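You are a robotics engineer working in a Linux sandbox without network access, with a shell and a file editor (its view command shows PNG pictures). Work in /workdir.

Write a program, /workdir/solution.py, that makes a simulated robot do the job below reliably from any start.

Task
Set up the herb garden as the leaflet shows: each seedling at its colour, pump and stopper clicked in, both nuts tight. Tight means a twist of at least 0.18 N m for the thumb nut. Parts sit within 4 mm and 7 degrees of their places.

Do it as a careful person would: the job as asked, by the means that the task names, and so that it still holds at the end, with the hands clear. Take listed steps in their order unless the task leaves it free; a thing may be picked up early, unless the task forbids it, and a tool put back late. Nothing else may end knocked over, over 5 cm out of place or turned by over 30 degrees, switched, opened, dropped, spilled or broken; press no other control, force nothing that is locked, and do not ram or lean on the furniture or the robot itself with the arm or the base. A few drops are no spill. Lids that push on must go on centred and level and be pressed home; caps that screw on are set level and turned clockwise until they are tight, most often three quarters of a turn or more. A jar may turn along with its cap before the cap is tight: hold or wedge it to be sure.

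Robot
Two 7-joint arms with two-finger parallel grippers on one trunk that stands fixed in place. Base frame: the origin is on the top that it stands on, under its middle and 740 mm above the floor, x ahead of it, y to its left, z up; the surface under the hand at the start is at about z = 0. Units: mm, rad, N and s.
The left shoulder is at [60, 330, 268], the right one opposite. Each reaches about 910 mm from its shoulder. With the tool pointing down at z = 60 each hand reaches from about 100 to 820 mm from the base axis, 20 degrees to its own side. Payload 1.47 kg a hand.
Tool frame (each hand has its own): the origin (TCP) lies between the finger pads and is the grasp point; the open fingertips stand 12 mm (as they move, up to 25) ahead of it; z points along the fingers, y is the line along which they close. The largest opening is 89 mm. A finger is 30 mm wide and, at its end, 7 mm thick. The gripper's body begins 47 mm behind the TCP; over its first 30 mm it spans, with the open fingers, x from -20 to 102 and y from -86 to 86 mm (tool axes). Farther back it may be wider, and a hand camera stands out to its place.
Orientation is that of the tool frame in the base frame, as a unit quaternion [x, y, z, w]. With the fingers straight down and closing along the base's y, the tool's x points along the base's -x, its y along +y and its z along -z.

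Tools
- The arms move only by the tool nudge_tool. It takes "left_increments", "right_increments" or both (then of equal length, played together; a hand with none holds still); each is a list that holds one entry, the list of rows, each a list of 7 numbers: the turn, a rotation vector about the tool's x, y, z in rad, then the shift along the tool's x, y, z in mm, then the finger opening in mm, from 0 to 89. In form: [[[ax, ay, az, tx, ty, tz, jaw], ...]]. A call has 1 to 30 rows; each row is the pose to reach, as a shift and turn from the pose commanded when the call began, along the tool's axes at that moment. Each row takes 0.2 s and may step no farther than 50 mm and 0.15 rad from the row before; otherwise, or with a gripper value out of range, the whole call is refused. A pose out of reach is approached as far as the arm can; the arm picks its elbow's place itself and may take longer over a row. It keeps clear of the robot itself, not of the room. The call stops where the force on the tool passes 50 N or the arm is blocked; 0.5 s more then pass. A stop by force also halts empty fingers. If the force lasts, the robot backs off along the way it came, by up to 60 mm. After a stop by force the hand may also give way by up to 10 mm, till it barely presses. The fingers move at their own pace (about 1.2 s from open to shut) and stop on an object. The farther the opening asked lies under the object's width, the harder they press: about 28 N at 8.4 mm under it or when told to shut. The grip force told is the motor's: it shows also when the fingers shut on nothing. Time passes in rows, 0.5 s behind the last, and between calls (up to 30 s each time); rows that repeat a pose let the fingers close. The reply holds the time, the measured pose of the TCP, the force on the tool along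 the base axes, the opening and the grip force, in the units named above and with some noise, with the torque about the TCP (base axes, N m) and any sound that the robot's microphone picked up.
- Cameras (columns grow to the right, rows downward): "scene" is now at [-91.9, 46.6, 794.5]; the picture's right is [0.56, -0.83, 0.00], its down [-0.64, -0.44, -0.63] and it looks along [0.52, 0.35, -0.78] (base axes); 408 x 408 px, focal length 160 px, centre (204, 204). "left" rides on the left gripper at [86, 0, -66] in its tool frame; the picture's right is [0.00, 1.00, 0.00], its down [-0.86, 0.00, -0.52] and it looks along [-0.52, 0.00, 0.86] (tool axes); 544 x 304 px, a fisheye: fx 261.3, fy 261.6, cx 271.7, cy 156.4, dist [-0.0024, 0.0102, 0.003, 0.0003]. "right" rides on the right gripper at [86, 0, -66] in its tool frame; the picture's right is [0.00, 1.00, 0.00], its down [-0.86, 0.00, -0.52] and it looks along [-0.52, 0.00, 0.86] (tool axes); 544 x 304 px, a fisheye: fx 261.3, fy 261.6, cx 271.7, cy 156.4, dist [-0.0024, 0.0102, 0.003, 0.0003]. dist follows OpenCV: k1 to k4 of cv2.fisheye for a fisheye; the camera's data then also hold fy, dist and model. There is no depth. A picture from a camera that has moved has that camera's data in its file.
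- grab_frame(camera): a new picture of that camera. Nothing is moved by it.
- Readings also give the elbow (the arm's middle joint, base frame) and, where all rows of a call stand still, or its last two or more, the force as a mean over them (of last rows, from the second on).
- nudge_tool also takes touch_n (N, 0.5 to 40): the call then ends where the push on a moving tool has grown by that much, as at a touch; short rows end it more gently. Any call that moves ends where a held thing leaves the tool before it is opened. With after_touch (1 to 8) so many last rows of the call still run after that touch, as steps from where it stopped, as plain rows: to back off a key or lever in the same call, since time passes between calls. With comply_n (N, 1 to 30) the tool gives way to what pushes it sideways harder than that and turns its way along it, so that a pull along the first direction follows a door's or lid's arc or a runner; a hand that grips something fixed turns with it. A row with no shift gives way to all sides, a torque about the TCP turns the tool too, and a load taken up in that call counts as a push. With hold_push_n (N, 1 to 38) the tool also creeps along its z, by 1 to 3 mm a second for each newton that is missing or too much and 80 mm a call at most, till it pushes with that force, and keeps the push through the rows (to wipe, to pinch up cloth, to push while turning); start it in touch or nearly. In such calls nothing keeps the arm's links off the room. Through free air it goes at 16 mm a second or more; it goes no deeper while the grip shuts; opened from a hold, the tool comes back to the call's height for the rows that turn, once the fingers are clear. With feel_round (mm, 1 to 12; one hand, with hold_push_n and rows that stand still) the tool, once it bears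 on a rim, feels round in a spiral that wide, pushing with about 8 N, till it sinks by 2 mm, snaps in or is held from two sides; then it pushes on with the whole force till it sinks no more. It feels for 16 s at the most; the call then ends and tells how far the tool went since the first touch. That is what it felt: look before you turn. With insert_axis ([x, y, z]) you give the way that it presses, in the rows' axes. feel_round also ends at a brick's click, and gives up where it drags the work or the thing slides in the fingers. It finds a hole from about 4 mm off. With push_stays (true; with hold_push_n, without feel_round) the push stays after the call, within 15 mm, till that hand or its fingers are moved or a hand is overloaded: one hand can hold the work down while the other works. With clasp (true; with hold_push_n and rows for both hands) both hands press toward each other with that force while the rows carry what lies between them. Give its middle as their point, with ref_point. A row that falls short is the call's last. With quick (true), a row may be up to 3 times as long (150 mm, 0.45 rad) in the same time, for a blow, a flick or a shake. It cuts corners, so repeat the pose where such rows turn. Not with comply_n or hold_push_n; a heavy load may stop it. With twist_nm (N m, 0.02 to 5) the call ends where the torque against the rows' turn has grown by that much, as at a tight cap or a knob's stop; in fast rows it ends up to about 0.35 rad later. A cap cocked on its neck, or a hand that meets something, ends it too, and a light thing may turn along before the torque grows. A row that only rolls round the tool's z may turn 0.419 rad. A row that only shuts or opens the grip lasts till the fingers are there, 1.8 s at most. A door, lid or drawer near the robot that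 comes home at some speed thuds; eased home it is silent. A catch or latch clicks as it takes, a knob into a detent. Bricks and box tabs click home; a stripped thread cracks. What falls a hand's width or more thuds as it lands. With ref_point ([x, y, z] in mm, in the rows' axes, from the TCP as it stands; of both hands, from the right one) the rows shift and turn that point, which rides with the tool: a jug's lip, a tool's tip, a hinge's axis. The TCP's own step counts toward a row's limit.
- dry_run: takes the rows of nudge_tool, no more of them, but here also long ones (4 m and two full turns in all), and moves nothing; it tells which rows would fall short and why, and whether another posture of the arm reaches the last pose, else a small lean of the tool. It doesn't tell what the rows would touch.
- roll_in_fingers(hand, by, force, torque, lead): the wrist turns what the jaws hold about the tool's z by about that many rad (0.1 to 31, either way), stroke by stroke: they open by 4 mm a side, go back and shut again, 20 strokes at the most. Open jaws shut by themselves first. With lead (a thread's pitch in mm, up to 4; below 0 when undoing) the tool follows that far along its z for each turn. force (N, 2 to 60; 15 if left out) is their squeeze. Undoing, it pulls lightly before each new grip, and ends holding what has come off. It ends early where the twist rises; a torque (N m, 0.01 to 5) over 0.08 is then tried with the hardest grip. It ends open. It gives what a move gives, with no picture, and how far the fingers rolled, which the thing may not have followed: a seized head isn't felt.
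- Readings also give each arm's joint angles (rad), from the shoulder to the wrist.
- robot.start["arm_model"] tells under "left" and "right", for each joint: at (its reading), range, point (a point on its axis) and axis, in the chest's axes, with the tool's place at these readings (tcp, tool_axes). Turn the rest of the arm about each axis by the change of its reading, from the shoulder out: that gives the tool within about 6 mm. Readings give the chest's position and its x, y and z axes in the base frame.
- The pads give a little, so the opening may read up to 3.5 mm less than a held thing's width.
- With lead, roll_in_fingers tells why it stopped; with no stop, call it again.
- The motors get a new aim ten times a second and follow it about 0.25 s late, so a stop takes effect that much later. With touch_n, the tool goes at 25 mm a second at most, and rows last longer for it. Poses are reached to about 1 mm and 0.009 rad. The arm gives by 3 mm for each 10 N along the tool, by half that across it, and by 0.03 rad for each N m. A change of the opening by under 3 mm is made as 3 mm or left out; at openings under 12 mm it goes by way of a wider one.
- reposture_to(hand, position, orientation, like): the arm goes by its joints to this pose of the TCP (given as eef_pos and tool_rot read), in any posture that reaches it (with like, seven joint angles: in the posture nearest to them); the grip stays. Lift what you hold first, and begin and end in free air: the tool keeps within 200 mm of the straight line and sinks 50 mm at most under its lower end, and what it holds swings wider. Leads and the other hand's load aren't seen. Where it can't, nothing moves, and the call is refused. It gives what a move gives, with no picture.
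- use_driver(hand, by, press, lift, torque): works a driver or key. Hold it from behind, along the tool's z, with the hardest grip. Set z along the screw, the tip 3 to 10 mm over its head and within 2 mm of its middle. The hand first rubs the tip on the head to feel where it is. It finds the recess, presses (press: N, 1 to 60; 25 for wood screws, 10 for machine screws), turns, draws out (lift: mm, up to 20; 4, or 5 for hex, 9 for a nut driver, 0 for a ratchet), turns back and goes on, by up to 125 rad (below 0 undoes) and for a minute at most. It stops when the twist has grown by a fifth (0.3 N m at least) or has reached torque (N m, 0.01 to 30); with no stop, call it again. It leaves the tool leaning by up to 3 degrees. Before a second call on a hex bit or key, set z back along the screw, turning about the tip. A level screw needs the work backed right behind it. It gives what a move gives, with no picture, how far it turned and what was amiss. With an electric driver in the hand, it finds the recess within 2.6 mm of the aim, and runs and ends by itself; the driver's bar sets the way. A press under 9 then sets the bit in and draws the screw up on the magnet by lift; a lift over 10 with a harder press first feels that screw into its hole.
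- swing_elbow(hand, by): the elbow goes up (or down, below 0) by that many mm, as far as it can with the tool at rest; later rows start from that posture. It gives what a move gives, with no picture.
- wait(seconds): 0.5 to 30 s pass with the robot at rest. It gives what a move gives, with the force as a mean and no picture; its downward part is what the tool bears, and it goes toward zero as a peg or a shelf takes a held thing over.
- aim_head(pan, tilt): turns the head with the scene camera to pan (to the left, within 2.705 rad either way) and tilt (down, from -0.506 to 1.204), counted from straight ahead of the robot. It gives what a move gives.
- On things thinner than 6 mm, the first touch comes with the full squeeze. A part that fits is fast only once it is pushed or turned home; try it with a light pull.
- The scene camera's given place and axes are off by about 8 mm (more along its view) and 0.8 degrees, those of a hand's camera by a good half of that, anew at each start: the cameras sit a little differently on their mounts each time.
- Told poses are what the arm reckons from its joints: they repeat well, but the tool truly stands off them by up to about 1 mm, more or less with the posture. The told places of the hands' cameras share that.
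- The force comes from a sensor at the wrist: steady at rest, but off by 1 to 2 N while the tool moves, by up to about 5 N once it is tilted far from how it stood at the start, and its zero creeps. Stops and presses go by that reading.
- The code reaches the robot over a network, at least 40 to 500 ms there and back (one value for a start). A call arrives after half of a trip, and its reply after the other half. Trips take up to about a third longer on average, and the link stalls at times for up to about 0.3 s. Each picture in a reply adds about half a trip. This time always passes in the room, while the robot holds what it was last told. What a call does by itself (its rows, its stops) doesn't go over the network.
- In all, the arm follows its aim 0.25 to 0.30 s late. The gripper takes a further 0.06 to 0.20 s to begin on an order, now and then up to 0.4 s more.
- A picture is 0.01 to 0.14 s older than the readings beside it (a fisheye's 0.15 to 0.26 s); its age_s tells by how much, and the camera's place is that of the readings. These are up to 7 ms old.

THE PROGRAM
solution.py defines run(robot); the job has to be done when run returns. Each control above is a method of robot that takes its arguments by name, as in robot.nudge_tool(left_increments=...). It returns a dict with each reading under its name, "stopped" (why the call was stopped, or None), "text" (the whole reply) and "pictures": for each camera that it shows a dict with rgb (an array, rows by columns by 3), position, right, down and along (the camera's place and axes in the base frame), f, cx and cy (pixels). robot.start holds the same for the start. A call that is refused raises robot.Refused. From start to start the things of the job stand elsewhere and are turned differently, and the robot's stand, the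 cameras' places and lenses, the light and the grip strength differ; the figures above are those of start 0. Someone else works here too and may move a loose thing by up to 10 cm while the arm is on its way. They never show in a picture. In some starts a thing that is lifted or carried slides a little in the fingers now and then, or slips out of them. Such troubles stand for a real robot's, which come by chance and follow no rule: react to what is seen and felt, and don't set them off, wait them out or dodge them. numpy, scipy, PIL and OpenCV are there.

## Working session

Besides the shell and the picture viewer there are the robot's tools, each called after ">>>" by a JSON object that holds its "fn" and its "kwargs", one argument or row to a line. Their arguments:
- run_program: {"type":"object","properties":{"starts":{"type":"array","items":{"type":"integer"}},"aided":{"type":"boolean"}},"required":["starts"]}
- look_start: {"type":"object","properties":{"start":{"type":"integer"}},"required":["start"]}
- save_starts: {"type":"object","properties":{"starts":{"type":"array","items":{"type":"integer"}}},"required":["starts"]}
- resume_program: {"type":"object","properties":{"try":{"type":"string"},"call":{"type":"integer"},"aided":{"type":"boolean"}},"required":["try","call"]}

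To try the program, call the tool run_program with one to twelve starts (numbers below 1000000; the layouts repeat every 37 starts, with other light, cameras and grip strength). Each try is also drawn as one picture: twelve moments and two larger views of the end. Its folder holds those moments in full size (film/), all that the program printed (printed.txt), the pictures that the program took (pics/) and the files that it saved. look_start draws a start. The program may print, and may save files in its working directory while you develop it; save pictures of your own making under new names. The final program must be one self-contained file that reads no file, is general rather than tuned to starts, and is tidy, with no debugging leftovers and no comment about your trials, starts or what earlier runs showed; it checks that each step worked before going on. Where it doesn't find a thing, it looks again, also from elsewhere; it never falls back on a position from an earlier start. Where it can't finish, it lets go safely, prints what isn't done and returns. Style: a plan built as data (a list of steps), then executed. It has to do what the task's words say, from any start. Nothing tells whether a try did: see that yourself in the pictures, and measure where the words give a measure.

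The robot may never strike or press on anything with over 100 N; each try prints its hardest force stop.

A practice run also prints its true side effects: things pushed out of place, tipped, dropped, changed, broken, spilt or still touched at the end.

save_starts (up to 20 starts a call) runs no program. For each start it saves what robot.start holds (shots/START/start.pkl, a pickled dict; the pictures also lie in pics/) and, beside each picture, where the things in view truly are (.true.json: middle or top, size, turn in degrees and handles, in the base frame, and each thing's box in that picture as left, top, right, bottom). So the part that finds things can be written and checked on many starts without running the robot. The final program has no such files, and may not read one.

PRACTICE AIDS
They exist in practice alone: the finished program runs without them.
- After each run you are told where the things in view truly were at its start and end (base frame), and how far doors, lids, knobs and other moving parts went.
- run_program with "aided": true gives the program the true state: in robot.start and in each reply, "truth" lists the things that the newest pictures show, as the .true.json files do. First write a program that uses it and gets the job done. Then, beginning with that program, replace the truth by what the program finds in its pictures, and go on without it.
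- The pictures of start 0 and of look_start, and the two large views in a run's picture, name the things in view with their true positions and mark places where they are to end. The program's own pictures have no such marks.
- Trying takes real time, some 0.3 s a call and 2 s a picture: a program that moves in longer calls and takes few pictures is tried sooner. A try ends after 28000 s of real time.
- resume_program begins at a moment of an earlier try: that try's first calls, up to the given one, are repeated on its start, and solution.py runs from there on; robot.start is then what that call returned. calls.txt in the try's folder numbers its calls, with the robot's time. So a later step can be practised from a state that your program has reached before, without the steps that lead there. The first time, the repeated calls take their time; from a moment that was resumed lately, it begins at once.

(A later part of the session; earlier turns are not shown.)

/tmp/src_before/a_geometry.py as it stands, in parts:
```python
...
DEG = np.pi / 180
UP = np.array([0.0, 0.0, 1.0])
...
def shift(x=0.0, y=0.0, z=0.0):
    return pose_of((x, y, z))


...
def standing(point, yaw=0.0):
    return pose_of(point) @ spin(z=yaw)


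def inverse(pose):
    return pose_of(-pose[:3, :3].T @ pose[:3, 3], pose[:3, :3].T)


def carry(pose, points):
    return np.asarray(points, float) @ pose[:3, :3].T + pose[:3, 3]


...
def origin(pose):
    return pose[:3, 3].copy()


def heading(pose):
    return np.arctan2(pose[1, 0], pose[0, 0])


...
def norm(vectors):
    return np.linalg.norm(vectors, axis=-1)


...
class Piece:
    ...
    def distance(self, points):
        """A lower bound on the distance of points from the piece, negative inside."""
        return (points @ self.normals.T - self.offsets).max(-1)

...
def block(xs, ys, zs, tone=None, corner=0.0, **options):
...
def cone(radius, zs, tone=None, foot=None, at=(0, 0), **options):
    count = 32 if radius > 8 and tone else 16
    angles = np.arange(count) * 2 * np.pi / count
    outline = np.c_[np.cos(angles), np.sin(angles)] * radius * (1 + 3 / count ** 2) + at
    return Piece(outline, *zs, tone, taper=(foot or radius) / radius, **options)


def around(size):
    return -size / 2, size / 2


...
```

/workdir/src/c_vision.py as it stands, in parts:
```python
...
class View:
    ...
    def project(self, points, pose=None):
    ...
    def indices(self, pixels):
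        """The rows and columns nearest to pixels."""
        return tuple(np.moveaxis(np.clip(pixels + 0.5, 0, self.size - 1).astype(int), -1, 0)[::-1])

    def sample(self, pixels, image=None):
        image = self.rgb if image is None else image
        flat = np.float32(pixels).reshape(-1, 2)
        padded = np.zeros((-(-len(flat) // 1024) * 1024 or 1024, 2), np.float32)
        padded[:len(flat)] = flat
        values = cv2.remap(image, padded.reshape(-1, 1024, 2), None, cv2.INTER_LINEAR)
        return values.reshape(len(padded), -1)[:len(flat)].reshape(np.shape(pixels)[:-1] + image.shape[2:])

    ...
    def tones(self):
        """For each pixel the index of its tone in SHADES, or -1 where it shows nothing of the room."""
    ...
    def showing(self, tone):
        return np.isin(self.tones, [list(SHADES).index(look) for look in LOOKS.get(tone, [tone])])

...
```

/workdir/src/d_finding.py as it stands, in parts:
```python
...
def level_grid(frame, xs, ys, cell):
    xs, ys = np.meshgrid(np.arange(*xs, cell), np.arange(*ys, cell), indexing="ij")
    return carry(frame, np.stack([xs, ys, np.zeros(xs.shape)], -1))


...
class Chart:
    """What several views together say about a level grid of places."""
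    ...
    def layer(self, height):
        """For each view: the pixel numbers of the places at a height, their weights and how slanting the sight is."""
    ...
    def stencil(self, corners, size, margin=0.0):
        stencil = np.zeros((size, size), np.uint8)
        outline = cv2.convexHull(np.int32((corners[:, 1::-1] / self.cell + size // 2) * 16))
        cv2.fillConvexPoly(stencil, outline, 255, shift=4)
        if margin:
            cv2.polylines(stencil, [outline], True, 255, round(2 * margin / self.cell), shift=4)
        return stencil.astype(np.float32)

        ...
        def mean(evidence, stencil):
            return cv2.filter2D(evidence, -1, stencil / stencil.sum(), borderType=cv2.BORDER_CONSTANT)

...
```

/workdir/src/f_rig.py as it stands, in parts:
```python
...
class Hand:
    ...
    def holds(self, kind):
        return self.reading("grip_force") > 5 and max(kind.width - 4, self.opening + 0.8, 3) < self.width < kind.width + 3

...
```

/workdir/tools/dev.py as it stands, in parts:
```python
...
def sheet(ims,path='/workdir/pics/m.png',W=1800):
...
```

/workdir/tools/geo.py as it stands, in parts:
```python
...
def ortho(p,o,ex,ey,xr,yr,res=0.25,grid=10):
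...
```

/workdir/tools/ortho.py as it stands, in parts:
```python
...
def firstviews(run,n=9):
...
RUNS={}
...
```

```bash
cd /workdir; cat src/d_finding.py
```

```text
# ---------------------------------------------------------------- finding things

BY_THE_WALL = {"leaflet": 225, "carton": 100}
SMALL = 50
SEEN, CLEARLY_SEEN = 0.25, 0.4


def white_balance(picture, before=None):
    """Gains that give the wooden table its nominal tone.

    The table is the warmest large area of a picture, or the area that the gains before would suit.
    """
    colours = cv2.blur(picture["rgb"].astype(np.float32), (3, 3)).reshape(-1, 3)
    colours = colours[colours[:, 1] > 25]
    warmth = np.log((colours[:, 0] + 1) / (colours[:, 2] + 1))
    mode = np.percentile(warmth, 92) if before is None else np.log(before[2] / before[0] * WOOD[0] / WOOD[2])
    for _ in range(4):
        wood = np.abs(warmth - mode) < 0.15
        if wood.sum() < 3000:
            return np.ones(3) if before is None else before
        mode = np.median(warmth[wood])
    return WOOD / np.median(colours[wood], 0)


def find_mount(picture, tool, gains):
    """A fit whose pose is the shift of a hand's camera from its told place, going by the open fingers in a picture."""
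    view = View(picture, gains=gains)
    reach = np.array([10, 10, 20, 0, 0, 0])
    rough = sweep(OPEN_FINGERS, tool, [view], reach, (), view.told)
    fit = fit_model(OPEN_FINGERS, tool, [view], reach, (5, 3, 2, 2), about=view.told, start=rough)
    fit.pose = inverse(view.told) @ tool @ inverse(fit.pose) @ view.told
    return fit


def level_grid(frame, xs, ys, cell):
    xs, ys = np.meshgrid(np.arange(*xs, cell), np.arange(*ys, cell), indexing="ij")
    return carry(frame, np.stack([xs, ys, np.zeros(xs.shape)], -1))


def find_wall(views):
    """The frame of the table's far edge, where the wall stands: x points into the wall."""
    grid = level_grid(np.eye(4), (-900, 1400), (-1400, 1400), 10.0)
    wooden = np.zeros(grid.shape[:2], bool)
    for view in views:
        pixels = view.project(grid)
        colours = view.sample(pixels, cv2.blur(view.rgb, (3, 3)))
        alike = (norm(hues(colours) - hues(WOOD)) < 0.11) & (colours[..., 1] > 40)
        wooden |= ndimage.binary_opening(alike & view.holds(pixels), iterations=2)
    patches, _ = ndimage.label(ndimage.binary_dilation(wooden, iterations=12))
    points = grid[wooden & (patches == np.argmax(np.bincount(patches[wooden])))][::3]
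    yaws = np.arange(-70, 70, 0.5) * DEG
    near, far = np.percentile(points[:, :2] @ [np.cos(yaws), np.sin(yaws)], [0.3, 99.7], axis=0)
    best = np.argmin(far - near)
    return spin(z=yaws[best]) @ shift(x=far[best])


class Chart:
    """What several views together say about a level grid of places."""

    def __init__(self, views, frame, xs, ys, cell):
        self.views, self.frame, self.cell = views, frame, cell
        self.grid = level_grid(frame, xs, ys, cell)
        self.claimed = [np.zeros(view.tones.shape, bool) for view in views]
        self.layers, self.findings = {}, {}

    def claim(self, pieces, pose, tones):
        """Takes the pixels that a known thing explains out of the evidence."""
        for view, claimed in zip(self.views, self.claimed):
            covered = cv2.dilate(np.uint8(view.silhouette(pieces, pose)), np.ones((7, 7))) > 0
            for tone in tones:
                claimed |= covered & view.showing(tone)
        self.findings.clear()

    def layer(self, height):
        """For each view: the pixel numbers of the places at a height, their weights and how slanting the sight is."""
        if height not in self.layers:
            points, self.layers[height] = self.grid + height * UP, []
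            for view in self.views:
                pixels, rays = view.project(points), points - origin(view.pose)
                where = np.int32(np.ravel_multi_index(view.indices(pixels), view.tones.shape))
                weight = np.minimum(450 / norm(rays), 2) ** 3 * view.holds(pixels, 1) * (view.tones.take(where) >= 0)
                self.layers[height].append((where, np.float16(weight), np.float16(1 - unit(rays)[..., 2] ** 2)))
        return self.layers[height]

    def evidence(self, tone, height, band=False):
        """From 1 where the views agree on a tone at a height to -1 where they see the table. A band shows only from the side."""
        if (tone, height, band) not in self.findings:
            votes, total = 0, 0.05
            for view, claimed, (pixels, weight, slant) in zip(self.views, self.claimed, self.layer(height)):
                alike = cv2.dilate(np.uint8(view.showing(tone) & ~claimed), cv2.getStructuringElement(cv2.MORPH_ELLIPSE, (5, 5)))
                vote = np.where(alike, np.float32(1), -np.float32(view.showing("wood"))).take(pixels)
                weight = np.float32(weight) * (np.minimum(3 * slant, 1) if band else 1)
                votes, total = votes + weight * vote, total + weight * (0.25 + 0.75 * np.abs(vote))
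            self.findings[tone, height, band] = votes / total
        return self.findings[tone, height, band]

    def bare_spots(self):
        """Places on a coarse grid, as rows of x, y and the radius of bare table round them."""
        votes = sum(weight * (view.showing("wood").take(pixels) - 0.6)
                    for view, (pixels, weight, _) in zip(self.views, self.layer(0)))
        radius = ndimage.distance_transform_edt(np.pad(ndimage.binary_closing(votes > 0.02), 1))[1:-1, 1:-1] * self.cell
        return np.dstack([self.grid[..., :2], radius])[::8, ::8].reshape(-1, 3)

    def stencil(self, corners, size, margin=0.0):
        stencil = np.zeros((size, size), np.uint8)
        outline = cv2.convexHull(np.int32((corners[:, 1::-1] / self.cell + size // 2) * 16))
        cv2.fillConvexPoly(stencil, outline, 255, shift=4)
        if margin:
            cv2.polylines(stencil, [outline], True, 255, round(2 * margin / self.cell), shift=4)
        return stencil.astype(np.float32)

    def scores(self, pieces):
        """How well the pieces would explain the views with their origin at each place."""
        def mean(evidence, stencil):
            return cv2.filter2D(evidence, -1, stencil / stencil.sum(), borderType=cv2.BORDER_CONSTANT)

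        corners = np.vstack([piece.corners for piece in pieces])
        size = 2 * int((norm(corners[:, :2]).max() + 30) / self.cell) + 1
        marks = []
        for piece in pieces:
            low, high = piece.corners[:, 2].min(), piece.corners[:, 2].max()
            if piece.tone not in (None, "shade", "soil", "mirror", "pit") and high - low < 55:
                stencil, band = self.stencil(piece.corners, size), piece.band and piece.normals[-1, 2] > 0.9
                marks.append((min(np.count_nonzero(stencil) * self.cell ** 2, 1200) ** 0.5,
                              self.evidence(piece.tone, 6 * round(max((low + high) / 2, high - 12) / 6), band), stencil))
        inside = sum(weight * np.log(np.maximum(mean(evidence, stencil), 0) + 0.01) for weight, evidence, stencil in marks)
        rim = self.stencil(corners, size, 26) - self.stencil(corners, size, 12)
        return np.exp(inside / sum(mark[0] for mark in marks)) * ((1 - mean(marks[0][1], rim)) / 2) ** 3

    def peaks(self, kind, yaws=None):
        """Likely poses of a kind of part, each with its score."""
        rest, yaws = raised(kind.rest, kind.support), kind.headings(min(12 / kind.reach, 0.4)) if yaws is None else yaws
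        scores = np.array([self.scores([piece.placed(spin(z=yaw) @ rest) for piece in kind.model]) for yaw in yaws])
        best, turns = scores.max(0), heading(self.frame) + yaws[scores.argmax(0)]
        tops = (best == ndimage.maximum_filter(best, int(max(kind.reach, 30) / self.cell))) & (best > 0.04)
        return [(score, standing(point, yaw) @ rest) for score, point, yaw in zip(best[tops], self.grid[tops], turns[tops])]


def measure(thing, views, slack, others=(), calibrate=None, turned=False):
    """Fits a resting thing to the views, starting up to slack mm off and, if turned, at any heading."""
    kind, middle = thing.kind, thing.middle
    askew = thing.askew and len(views) > 1
    rise, tilt = (slack, 0.25) if askew else np.multiply(kind.play, (thing.base is None) * (1 if len(views) > 1 else 0.1))
    yaws = kind.headings(np.pi / 6 if kind.reach < SMALL else np.pi)
    twist = min(slack / kind.reach, 0.3) if kind.facets else 0
    freedom, about = np.array([slack, slack, rise, tilt, tilt, twist]), standing(middle)
    pixels = max(views[0].focal[0] * slack / min(norm(middle - origin(view.pose)) for view in views), 3)
    fits = []
    for yaw in yaws if turned else [0]:
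        pose = standing(middle, yaw) @ shift(*-middle) @ thing.pose
        starts = [(np.zeros(6), [*np.geomspace(pixels, 2, 2 + int(2 * np.log(pixels))), 2])]
        if calibrate is None and len(views) < 4:
            starts.append((sweep(kind.model, pose, views, freedom * (1, 1, *[askew] * 3, 1), others, about), (3, 2, 2)))
        fits += [fit_model(kind.model, pose, views, freedom, spans, others, about, calibrate, start) for start, spans in starts]
    for fit in fits:
        bare = np.concatenate([view.bareness(kind.model, fit.pose) for view in views])
        fit.quality *= np.clip((0.85 - bare.sum() / max(len(bare), 1)) / 0.3, 0, 1)
    doubt = 0.15 if len(views) == 1 else 0
    return max(fits, key=lambda fit: fit.quality * fit.count ** 0.3 * (1 - doubt * (fit.pose[:3, 2] @ thing.pose[:3, 2] < 0.8)))


def measure_held(kind, pose, pads, view, others):
    """Fits a held part twice: as it was gripped, and as it may have sagged and swung about the level frame pads since."""
    steady = fit_model(kind.model, pose, [view], np.array([1, 0.5, 0, 0, 0.01, 0]), (3, 2, 2), others, pads)
    reach = np.array([4, 1, 7, 0.08, 20 / kind.reach, 0])
    slid = []
    for share in (1, 0.7):
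        start = sweep(kind.model, pose, [view], reach * share, others, pads, slid[0].step if slid else (0, 0, -5, 0, 0, 0))
        slid.append(fit_model(kind.model, pose, [view], reach / 3, (4, 3, 2, 2), others, pads, start=start))
    return steady, max(slid, key=lambda fit: fit.quality)


def right_way_round(nut, view):
    """A nut's pose, turned end for end if the end that a view shows has its threaded hole where it should not, or lacks it."""
    facing = unit(origin(view.pose) - nut.middle) @ nut.pose[:3, 2]
    end = nut.pose @ shift(z=NUT_TOP * (facing > 0))
    rings = np.array([cone(radius, (0, 1)).corners[:16] for radius in (1, 2.5, 7.5)])
    greens = view.sample(view.project(carry(end, rings)))[..., 1]
    hole = np.percentile(greens[:2], 20) < 0.65 * np.percentile(greens[2], 25)
    return nut.pose @ shift(z=NUT_TOP) @ spin(y=np.pi) if abs(facing) > 0.35 and hole == (facing > 0) else nut.pose


def search(chart, things, robot, trust, spilt):
    """Gives poses to the things that have none, as far as the chart shows them, and returns their scores.

    Nothing is looked for in the robot's solids; trust weighs the places that are left.
    Only the pump may be lying on its side, unless things have been spilt.
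    """
    taken, scores = list(robot), {}

    def claim(thing):
        kind = thing.kind
        chart.claim(kind.hull + kind.model, thing.pose, {piece.tone for piece in kind.model if piece.tone})
        lowered = raised(thing.pose, -carry(thing.pose, kind.corners)[:, 2].min())
        taken.extend(piece.placed(lowered) for piece in kind.hull)

    def possible(guess):
        if guess.name in BY_THE_WALL:
            return abs(carry(inverse(chart.frame), origin(guess.pose))[0] + BY_THE_WALL[guess.name]) < 70
        return all(solid.distance(guess.middle * (1, 1, 0) + UP) > 8 for solid in taken)

    @functools.cache
    def fitted(guess):
        return measure(guess, chart.views, 25 if guess.name in BY_THE_WALL else 12 if guess.kind.reach > SMALL else 6)

    chart.claim(robot, np.eye(4), ["white"])
    for thing in things:
        if thing.pose is not None:
            claim(thing)
    for name, kinds in ATTITUDES.items():
        missing = [thing for thing in things if thing.name == name and thing.pose is None]
        if not missing:
            continue
        yaws = np.arange(-12, 13, 2) * DEG if name in BY_THE_WALL else None
        guesses = {Thing(name, pose): score for kind in kinds if kind.tilt == 0 or kind.facets and (spilt or name == "pump")
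                   for score, pose in chart.peaks(kind, yaws) if score > 0.06 or name in BY_THE_WALL}
        hopes = {guess: score * trust(guess.middle) for guess, score in guesses.items()}
        for thing in missing:
            rivals = list(itertools.islice(filter(possible, sorted(hopes, key=hopes.get, reverse=True)), 4))
            if rivals:
                best = max((guess for guess in rivals if hopes[guess] > 0.4 * hopes[rivals[0]]),
                           key=lambda guess: hopes[guess] * (fitted(guess).quality + 0.1))
                thing.pose, scores[thing] = fitted(best).pose, guesses[best]
                claim(thing)
    return scores
```

```bash
cd /workdir; cat > /tmp/rk.py <<'E'
import sys
__name__='x'
exec(open('/workdir/tools/ortho.py').read())
print(sorted(RUNS))
ims=[]
for k in sorted(RUNS)[:24]:
    b,V,log=firstviews(RUNS[k]); V=V[:6]
    S=np.array([carry(inverse(b.wall),t.middle) for t in b.things if t.name in('basil','thyme','mint','sage')]); c=S.mean(0)
    G=level_grid(b.wall,(-760,-100),(c[1]-260,c[1]+260),2.5)+22*UP; acc=0; W=1e-9
    for v in V:
        px=v.project(G); w=(v.holds(px)*(v.tones[v.indices(px)]>=0)*(450/norm(G-origin(v.pose)))**4)[...,None]; acc=acc+w*v.sample(px); W=W+w
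    im=np.ascontiguousarray((255*(np.clip(acc/W,0,255)/255)**.75).astype(np.uint8)[::-1,::-1,::-1])
    cv2.putText(im,str(k),(5,20),0,.7,(255,255,255),2); ims.append(im)
sheet(ims,W=1700)
E
python3 /tmp/rk.py
```

```text
Traceback (most recent call last):
  File "/tmp/rk.py", line 3, in <module>
    exec(open('/workdir/tools/ortho.py').read())
    ~~~~^^^^^^^^^^^^^^^^^^^^^^^^^^^^^^^^^^^^^^^^
  File "<string>", line 1, in <module>
  File "<string>", line 2, in <module>
  File "/workdir/src/b_models.py", line 200, in <module>
    @dataclass(eq=False)
     ~~~~~~~~~^^^^^^^^^^
AttributeError: 'NoneType' object has no attribute '__dict__'. Did you mean: '__dir__'?
```

View /workdir/pics/m.png

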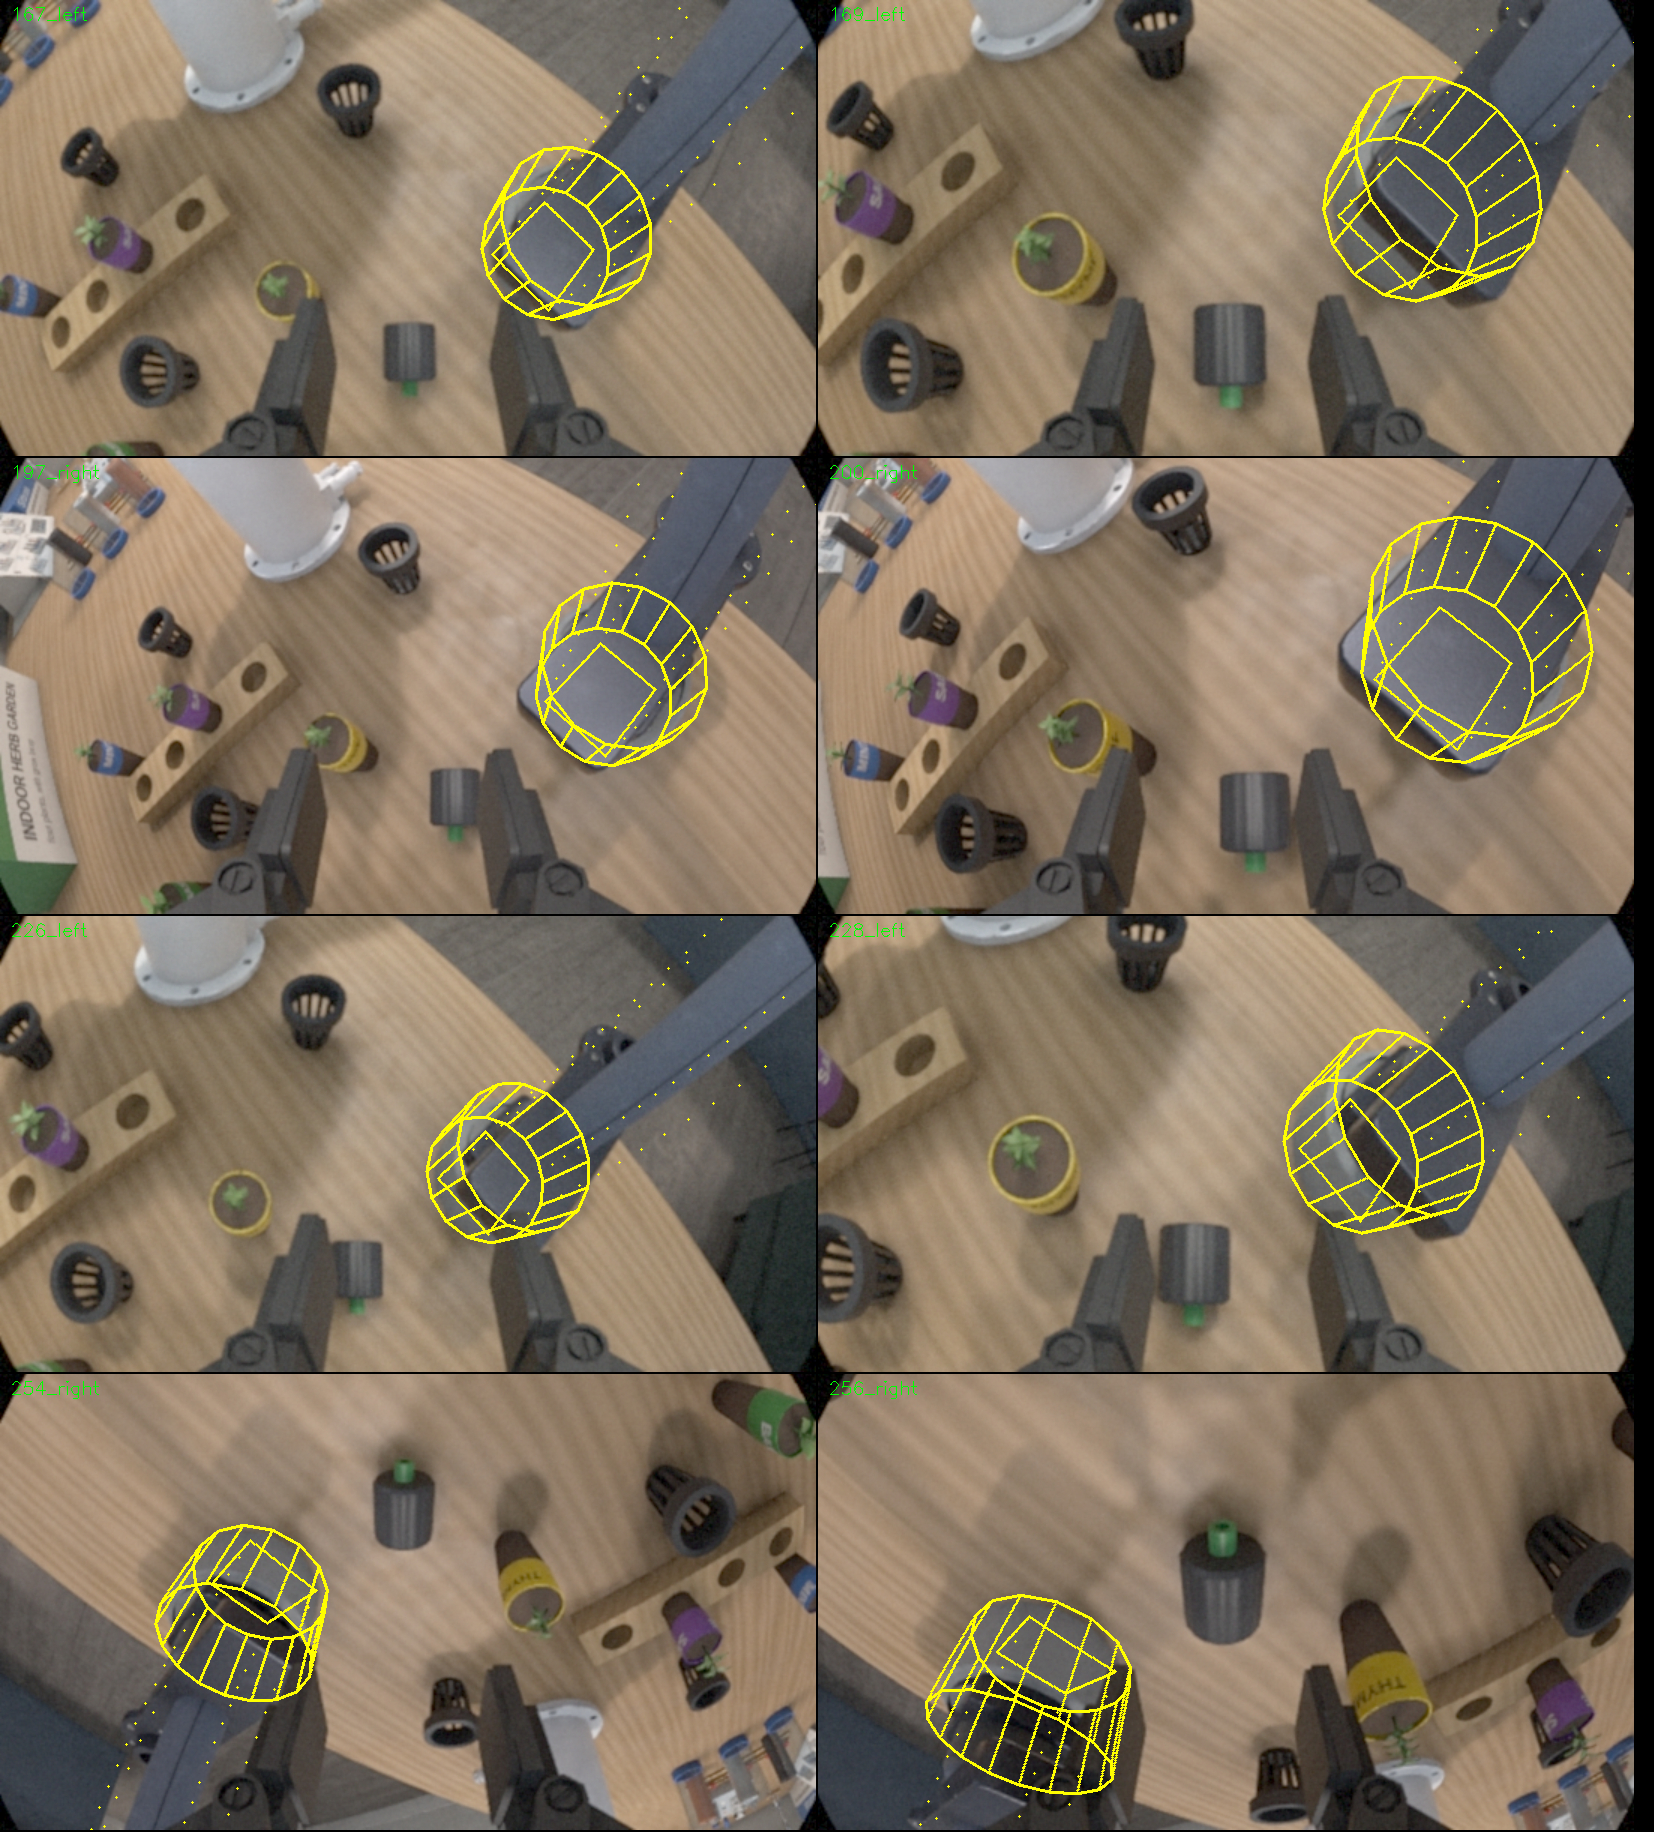

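```bash
cd /workdir; sed -i '/^__name__/d' /tmp/rk.py; sed -i "s#exec(open('/workdir/tools/ortho.py').read())#exec(open('/workdir/tools/ortho.py').read().split('if __name__')[0])#" /tmp/rk.py; rm pics/m.png; python3 /tmp/rk.py
```

```text
[0, 1, 2, 3, 4, 5, 6, 7, 8, 9, 11, 12, 13, 14, 15, 16, 17, 18, 19, 20, 21, 22, 23, 24, 25, 26, 27, 28, 29, 30, 31, 32, 33, 34, 35, 36]
```

View /workdir/pics/m.png

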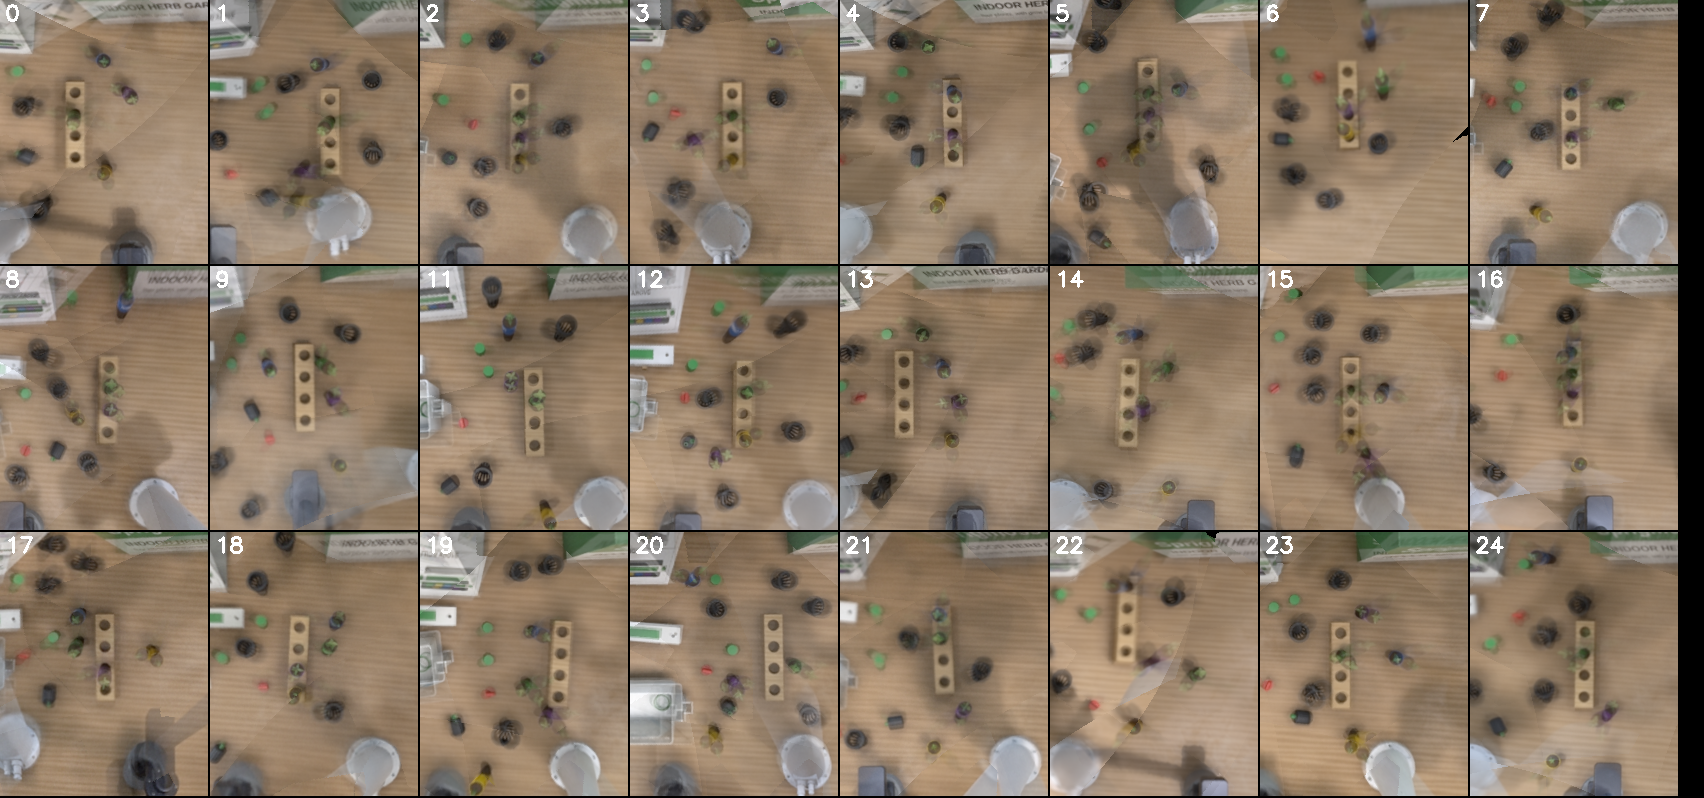

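```bash
cd /workdir; cat > /tmp/rk2.py <<'E'
exec(open('/workdir/tools/ortho.py').read().split('if __name__')[0])
RACK_HOLES=np.array([-81,-27,27,81.])
def rack_scores(self):
    def disc(radius): return self.stencil(cone(radius,(0,1)).corners,15)
    hole,rim=disc(8),disc(19)-disc(13)
    votes,total=0,0.05
    for view,(pixels,weight,_) in zip(self.views,self.layer(22)):
        red=np.log(np.float32(view.rgb[...,0]).take(pixels)+5); weight=cv2.erode(np.float32(weight),np.ones((11,11)))
        votes,total=votes+weight*cv2.filter2D(red,-1,rim/rim.sum()-hole/hole.sum()),total+weight
    dark=np.log(np.clip(votes/total,0.02,0.35))
    yaws=np.arange(-8,8.5,1)*DEG
    S=np.array([np.exp(np.mean([ndimage.shift(dark,-x/self.cell*np.array([np.cos(y),np.sin(y)]),order=1,cval=-4) for x in RACK_HOLES],0)) for y in yaws])
    return S,yaws
ims=[]
for k in sorted(RUNS):
    b,V,log=firstviews(RUNS[k]); V=V[:6]
    ch=Chart(V,b.wall,*b.area,4.0); S,yaws=rack_scores(ch); B=S.max(0)
    i=np.unravel_index(B.argmax(),B.shape); P=standing(ch.grid[i],heading(b.wall)+yaws[S[:,i[0],i[1]].argmax()])
    loc=carry(inverse(P),ch.grid); near=norm(loc)<20; along=(np.abs(loc[...,1])<20)&(np.abs(loc[...,0])<190)
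    q=carry(inverse(b.wall),origin(P))
    sol=block(around(216),around(44),(0,22),pose=P)
    gaps=sorted((round(float(sol.distance(t.middle*(1,1,0)+UP))),t.name) for t in b.things)
    print(k,'best %.2f shifted %.2f elsewhere %.2f'%(B.max(),B[along&~near].max(),B[~along].max()),'x %.0f y %.0f yaw %.0f'%(q[0],q[1]-b.middle,(heading(P)-heading(b.wall))/DEG),gaps[:4])
    G=level_grid(P,(-170,170),(-70,70),1.5)+22*UP; acc=0; W=1e-9
    for v in V:
        px=v.project(G); w=(v.holds(px)*(v.tones[v.indices(px)]>=0)*(450/norm(G-origin(v.pose)))**4)[...,None]; acc=acc+w*v.sample(px); W=W+w
    im=np.ascontiguousarray((255*(np.clip(acc/W,0,255)/255)**.75).astype(np.uint8)[...,::-1])
    cv2.rectangle(im,(int((70-22)/1.5),int((170-108)/1.5)),(int(92/1.5),int(278/1.5)),(0,255,255),1)
    cv2.putText(im,str(k),(5,20),0,.6,(255,255,255),2); ims.append(im)
sheet(ims,W=1740)
E
python3 /tmp/rk2.py
```

```text
0 best 0.35 shifted 0.19 elsewhere 0.23 x -416 y -212 yaw 0 [(-1, 'basil'), (53, 'thyme'), (58, 'mint'), (91, 'basket')]
1 best 0.35 shifted 0.21 elsewhere 0.24 x -436 y -400 yaw 0 [(-1, 'basil'), (50, 'sage'), (61, 'mint'), (61, 'thyme')]
2 best 0.35 shifted 0.18 elsewhere 0.27 x -420 y -380 yaw -2 [(-1, 'basil'), (-1, 'sage'), (-1, 'thyme'), (62, 'mint')]
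3 best 0.35 shifted 0.19 elsewhere 0.23 x -420 y -372 yaw 0 [(-1, 'basil'), (-1, 'thyme'), (76, 'sage'), (89, 'mint')]
4 best 0.35 shifted 0.17 elsewhere 0.35 x -412 y -292 yaw 0 [(-1, 'mint'), (-1, 'sage'), (68, 'pump'), (78, 'thyme')]
5 best 0.35 shifted 0.18 elsewhere 0.26 x -360 y -336 yaw 0 [(-1, 'basil'), (-1, 'sage'), (15, 'thyme'), (61, 'mint')]
6 best 0.35 shifted 0.17 elsewhere 0.27 x -364 y -444 yaw 0 [(-1, 'sage'), (-1, 'thyme'), (51, 'mint'), (52, 'stopper')]
7 best 0.35 shifted 0.17 elsewhere 0.26 x -420 y -392 yaw 0 [(-1, 'mint'), (-1, 'sage'), (57, 'basket'), (85, 'basil')]
8 best 0.34 shifted 0.22 elsewhere 0.21 x -440 y -404 yaw -3 [(-1, 'basil'), (-1, 'sage'), (49, 'basket'), (60, 'thyme')]
9 best 0.35 shifted 0.20 elsewhere 0.25 x -412 y -220 yaw 0 [(9, 'basil'), (41, 'sage'), (68, 'basket'), (69, 'stopper')]
11 best 0.35 shifted 0.17 elsewhere 0.31 x -468 y -324 yaw 0 [(-1, 'basil'), (40, 'sage'), (90, 'basket'), (90, 'mint')]
12 best 0.33 shifted 0.17 elsewhere 0.26 x -452 y -332 yaw 0 [(-1, 'basil'), (-1, 'thyme'), (48, 'sage'), (71, 'basket')]
13 best 0.35 shifted 0.19 elsewhere 0.27 x -428 y -196 yaw 0 [(49, 'nut'), (55, 'basil'), (74, 'mint'), (86, 'stopper')]
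14 best 0.35 shifted 0.18 elsewhere 0.18 x -444 y -164 yaw 0 [(12, 'sage'), (60, 'mint'), (72, 'basil'), (90, 'basket')]
15 best 0.35 shifted 0.25 elsewhere 0.32 x -440 y -360 yaw 0 [(-1, 'basil'), (-1, 'thyme'), (29, 'sage'), (61, 'mint')]
16 best 0.35 shifted 0.17 elsewhere 0.22 x -400 y -252 yaw 0 [(-1, 'basil'), (-1, 'mint'), (-1, 'sage'), (73, 'basket')]
17 best 0.35 shifted 0.17 elsewhere 0.21 x -416 y -232 yaw 0 [(-1, 'sage'), (48, 'mint'), (52, 'basil'), (90, 'thyme')]
18 best 0.35 shifted 0.17 elsewhere 0.29 x -420 y -316 yaw -5 [(-1, 'sage'), (-1, 'thyme'), (51, 'basil'), (58, 'stopper')]
19 best 0.35 shifted 0.27 elsewhere 0.34 x -436 y -420 yaw -5 [(10, 'sage'), (55, 'mint'), (60, 'basil'), (101, 'basket')]
20 best 0.35 shifted 0.18 elsewhere 0.26 x -420 y -380 yaw 0 [(27, 'basil'), (60, 'basket'), (73, 'basket'), (84, 'nut')]
21 best 0.35 shifted 0.23 elsewhere 0.29 x -396 y -356 yaw 3 [(-1, 'basil'), (-1, 'mint'), (50, 'sage'), (60, 'basket')]
22 best 0.35 shifted 0.17 elsewhere 0.21 x -320 y -204 yaw -5 [(-1, 'mint'), (50, 'sage'), (69, 'nut'), (95, 'basket')]
23 best 0.35 shifted 0.17 elsewhere 0.28 x -440 y -336 yaw 0 [(-1, 'basil'), (36, 'sage'), (48, 'basket'), (66, 'thyme')]
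24 best 0.35 shifted 0.35 elsewhere 0.25 x -436 y -280 yaw -2 [(-1, 'basil'), (37, 'sage'), (47, 'basket'), (73, 'basket')]
25 best 0.35 shifted 0.18 elsewhere 0.29 x -404 y -368 yaw -2 [(18, 'basil'), (65, 'basket'), (69, 'mint'), (82, 'thyme')]
26 best 0.35 shifted 0.17 elsewhere 0.25 x -420 y -308 yaw 0 [(-1, 'basil'), (59, 'sage'), (65, 'basket'), (99, 'mint')]
27 best 0.35 shifted 0.17 elsewhere 0.28 x -428 y -300 yaw 0 [(-1, 'sage'), (45, 'basket'), (53, 'basil'), (56, 'basket')]
28 best 0.35 shifted 0.20 elsewhere 0.21 x -408 y -200 yaw -2 [(-1, 'basil'), (-1, 'thyme'), (52, 'basket'), (54, 'stopper')]
29 best 0.35 shifted 0.25 elsewhere 0.29 x -436 y -340 yaw -5 [(-1, 'sage'), (16, 'mint'), (70, 'basket'), (88, 'thyme')]
30 best 0.35 shifted 0.17 elsewhere 0.35 x -408 y -384 yaw 0 [(-1, 'mint'), (69, 'nut'), (83, 'basil'), (86, 'thyme')]
31 best 0.35 shifted 0.18 elsewhere 0.29 x -456 y -340 yaw -5 [(-1, 'sage'), (-1, 'thyme'), (70, 'mint'), (73, 'nut')]
32 best 0.35 shifted 0.17 elsewhere 0.35 x -392 y -300 yaw 0 [(-1, 'mint'), (-1, 'sage'), (47, 'basil'), (56, 'nut')]
33 best 0.35 shifted 0.17 elsewhere 0.21 x -404 y -480 yaw 0 [(50, 'basil'), (58, 'basket'), (81, 'mint'), (90, 'sage')]
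34 best 0.35 shifted 0.19 elsewhere 0.26 x -364 y -192 yaw 6 [(-1, 'mint'), (65, 'basil'), (67, 'nut'), (91, 'stopper')]
35 best 0.35 shifted 0.17 elsewhere 0.18 x -436 y -224 yaw -5 [(-1, 'mint'), (54, 'nut'), (56, 'sage'), (68, 'basket')]
36 best 0.35 shifted 0.23 elsewhere 0.34 x -424 y -316 yaw 0 [(-1, 'basil'), (-1, 'mint'), (72, 'sage'), (85, 'basket')]
```

```bash
cd /workdir; cat > /tmp/rk2.py <<'E'
exec(open('/workdir/tools/ortho.py').read().split('if __name__')[0])
RACK_HOLES=np.array([-81,-27,27,81.])
def rack_scores(self):
    def disc(radius): return self.stencil(cone(radius,(0,1)).corners,15)
    hole,rim=disc(8),disc(19)-disc(13)
    votes,total=0,0.05
    for view,(pixels,weight,_) in zip(self.views,self.layer(22)):
        red=np.log(np.float32(view.rgb[...,0]).take(pixels)+5); weight=cv2.erode(np.float32(weight),np.ones((11,11)))
        wooden=cv2.filter2D(np.float32(view.showing('wood').take(pixels)),-1,rim/rim.sum())
        votes,total=votes+weight*wooden*cv2.filter2D(red,-1,rim/rim.sum()-hole/hole.sum()),total+weight
    dark=np.log(np.maximum(votes/total,0.02))
    yaws=np.arange(-10,10.5,1)*DEG
    S=np.array([np.exp(np.mean([ndimage.shift(dark,-x/self.cell*np.array([np.cos(y),np.sin(y)]),order=1,cval=-4) for x in RACK_HOLES],0)) for y in yaws])
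    return S,yaws
ims=[]
for k in sorted(RUNS):
    b,V,log=firstviews(RUNS[k]); V=V[:6]
    ch=Chart(V,b.wall,*b.area,4.0); S,yaws=rack_scores(ch); B=S.max(0)
    i=np.unravel_index(B.argmax(),B.shape); P=standing(ch.grid[i],heading(b.wall)+yaws[S[:,i[0],i[1]].argmax()])
    loc=carry(inverse(P),ch.grid); near=norm(loc)<20; along=(np.abs(loc[...,1])<20)&(np.abs(loc[...,0])<190)
    q=carry(inverse(b.wall),origin(P))
    sol=block(around(216),around(44),(0,22),pose=P)
    gaps=sorted((round(float(sol.distance(t.middle*(1,1,0)+UP))),t.name) for t in b.things)
    print(k,'best %.2f shifted %.2f elsewhere %.2f'%(B.max(),B[along&~near].max(),B[~along].max()),'x %.0f y %.0f yaw %.0f'%(q[0],q[1]-b.middle,(heading(P)-heading(b.wall))/DEG))
    G=level_grid(P,(-170,170),(-70,70),1.5)+22*UP; acc=0; W=1e-9
    for v in V:
        px=v.project(G); w=(v.holds(px)*(v.tones[v.indices(px)]>=0)*(450/norm(G-origin(v.pose)))**4)[...,None]; acc=acc+w*v.sample(px); W=W+w
    im=np.ascontiguousarray((255*(np.clip(acc/W,0,255)/255)**.75).astype(np.uint8)[...,::-1])
    cv2.rectangle(im,(int((70-22)/1.5),int((170-108)/1.5)),(int(92/1.5),int(278/1.5)),(0,255,255),1)
    cv2.putText(im,str(k),(5,20),0,.6,(255,255,255),2); ims.append(im)
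sheet(ims,W=1740)
E
python3 /tmp/rk2.py
```

```text
0 best 0.69 shifted 0.28 elsewhere 0.13 x -416 y -208 yaw 0
1 best 0.54 shifted 0.24 elsewhere 0.10 x -432 y -400 yaw 0
2 best 0.44 shifted 0.22 elsewhere 0.12 x -416 y -380 yaw 0
3 best 0.54 shifted 0.27 elsewhere 0.14 x -416 y -372 yaw 0
4 best 0.54 shifted 0.25 elsewhere 0.11 x -408 y -292 yaw 0
5 best 0.34 shifted 0.16 elsewhere 0.11 x -360 y -336 yaw 0
6 best 0.39 shifted 0.22 elsewhere 0.18 x -364 y -444 yaw 0
7 best 0.51 shifted 0.24 elsewhere 0.11 x -416 y -388 yaw 0
8 best 0.32 shifted 0.20 elsewhere 0.16 x -436 y -404 yaw -2
9 best 0.74 shifted 0.31 elsewhere 0.16 x -408 y -216 yaw 0
11 best 0.51 shifted 0.23 elsewhere 0.13 x -468 y -324 yaw 0
12 best 0.35 shifted 0.21 elsewhere 0.11 x -448 y -332 yaw -3
13 best 0.75 shifted 0.31 elsewhere 0.15 x -424 y -196 yaw 0
14 best 0.49 shifted 0.21 elsewhere 0.12 x -444 y -160 yaw 0
15 best 0.41 shifted 0.23 elsewhere 0.11 x -436 y -360 yaw 0
16 best 0.41 shifted 0.21 elsewhere 0.12 x -396 y -252 yaw 0
17 best 0.61 shifted 0.25 elsewhere 0.10 x -416 y -228 yaw 0
18 best 0.38 shifted 0.19 elsewhere 0.11 x -420 y -316 yaw -3
19 best 0.61 shifted 0.30 elsewhere 0.12 x -432 y -420 yaw -3
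20 best 0.65 shifted 0.27 elsewhere 0.16 x -416 y -376 yaw 0
21 best 0.43 shifted 0.25 elsewhere 0.12 x -396 y -356 yaw 3
22 best 0.53 shifted 0.26 elsewhere 0.14 x -320 y -200 yaw -3
23 best 0.55 shifted 0.23 elsewhere 0.12 x -436 y -336 yaw 0
24 best 0.64 shifted 0.36 elsewhere 0.13 x -432 y -280 yaw 0
25 best 0.51 shifted 0.24 elsewhere 0.14 x -400 y -368 yaw 0
26 best 0.54 shifted 0.24 elsewhere 0.13 x -420 y -304 yaw 0
27 best 0.58 shifted 0.24 elsewhere 0.12 x -424 y -300 yaw 0
28 best 0.55 shifted 0.28 elsewhere 0.14 x -408 y -196 yaw -3
29 best 0.61 shifted 0.30 elsewhere 0.12 x -432 y -340 yaw -5
30 best 0.74 shifted 0.34 elsewhere 0.13 x -404 y -380 yaw 0
31 best 0.52 shifted 0.26 elsewhere 0.12 x -456 y -340 yaw -3
32 best 0.46 shifted 0.21 elsewhere 0.14 x -392 y -296 yaw 0
33 best 0.54 shifted 0.24 elsewhere 0.11 x -404 y -480 yaw 0
34 best 0.51 shifted 0.27 elsewhere 0.17 x -364 y -192 yaw 8
35 best 0.71 shifted 0.32 elsewhere 0.12 x -432 y -224 yaw -3
36 best 0.57 shifted 0.27 elsewhere 0.14 x -420 y -312 yaw 5
```

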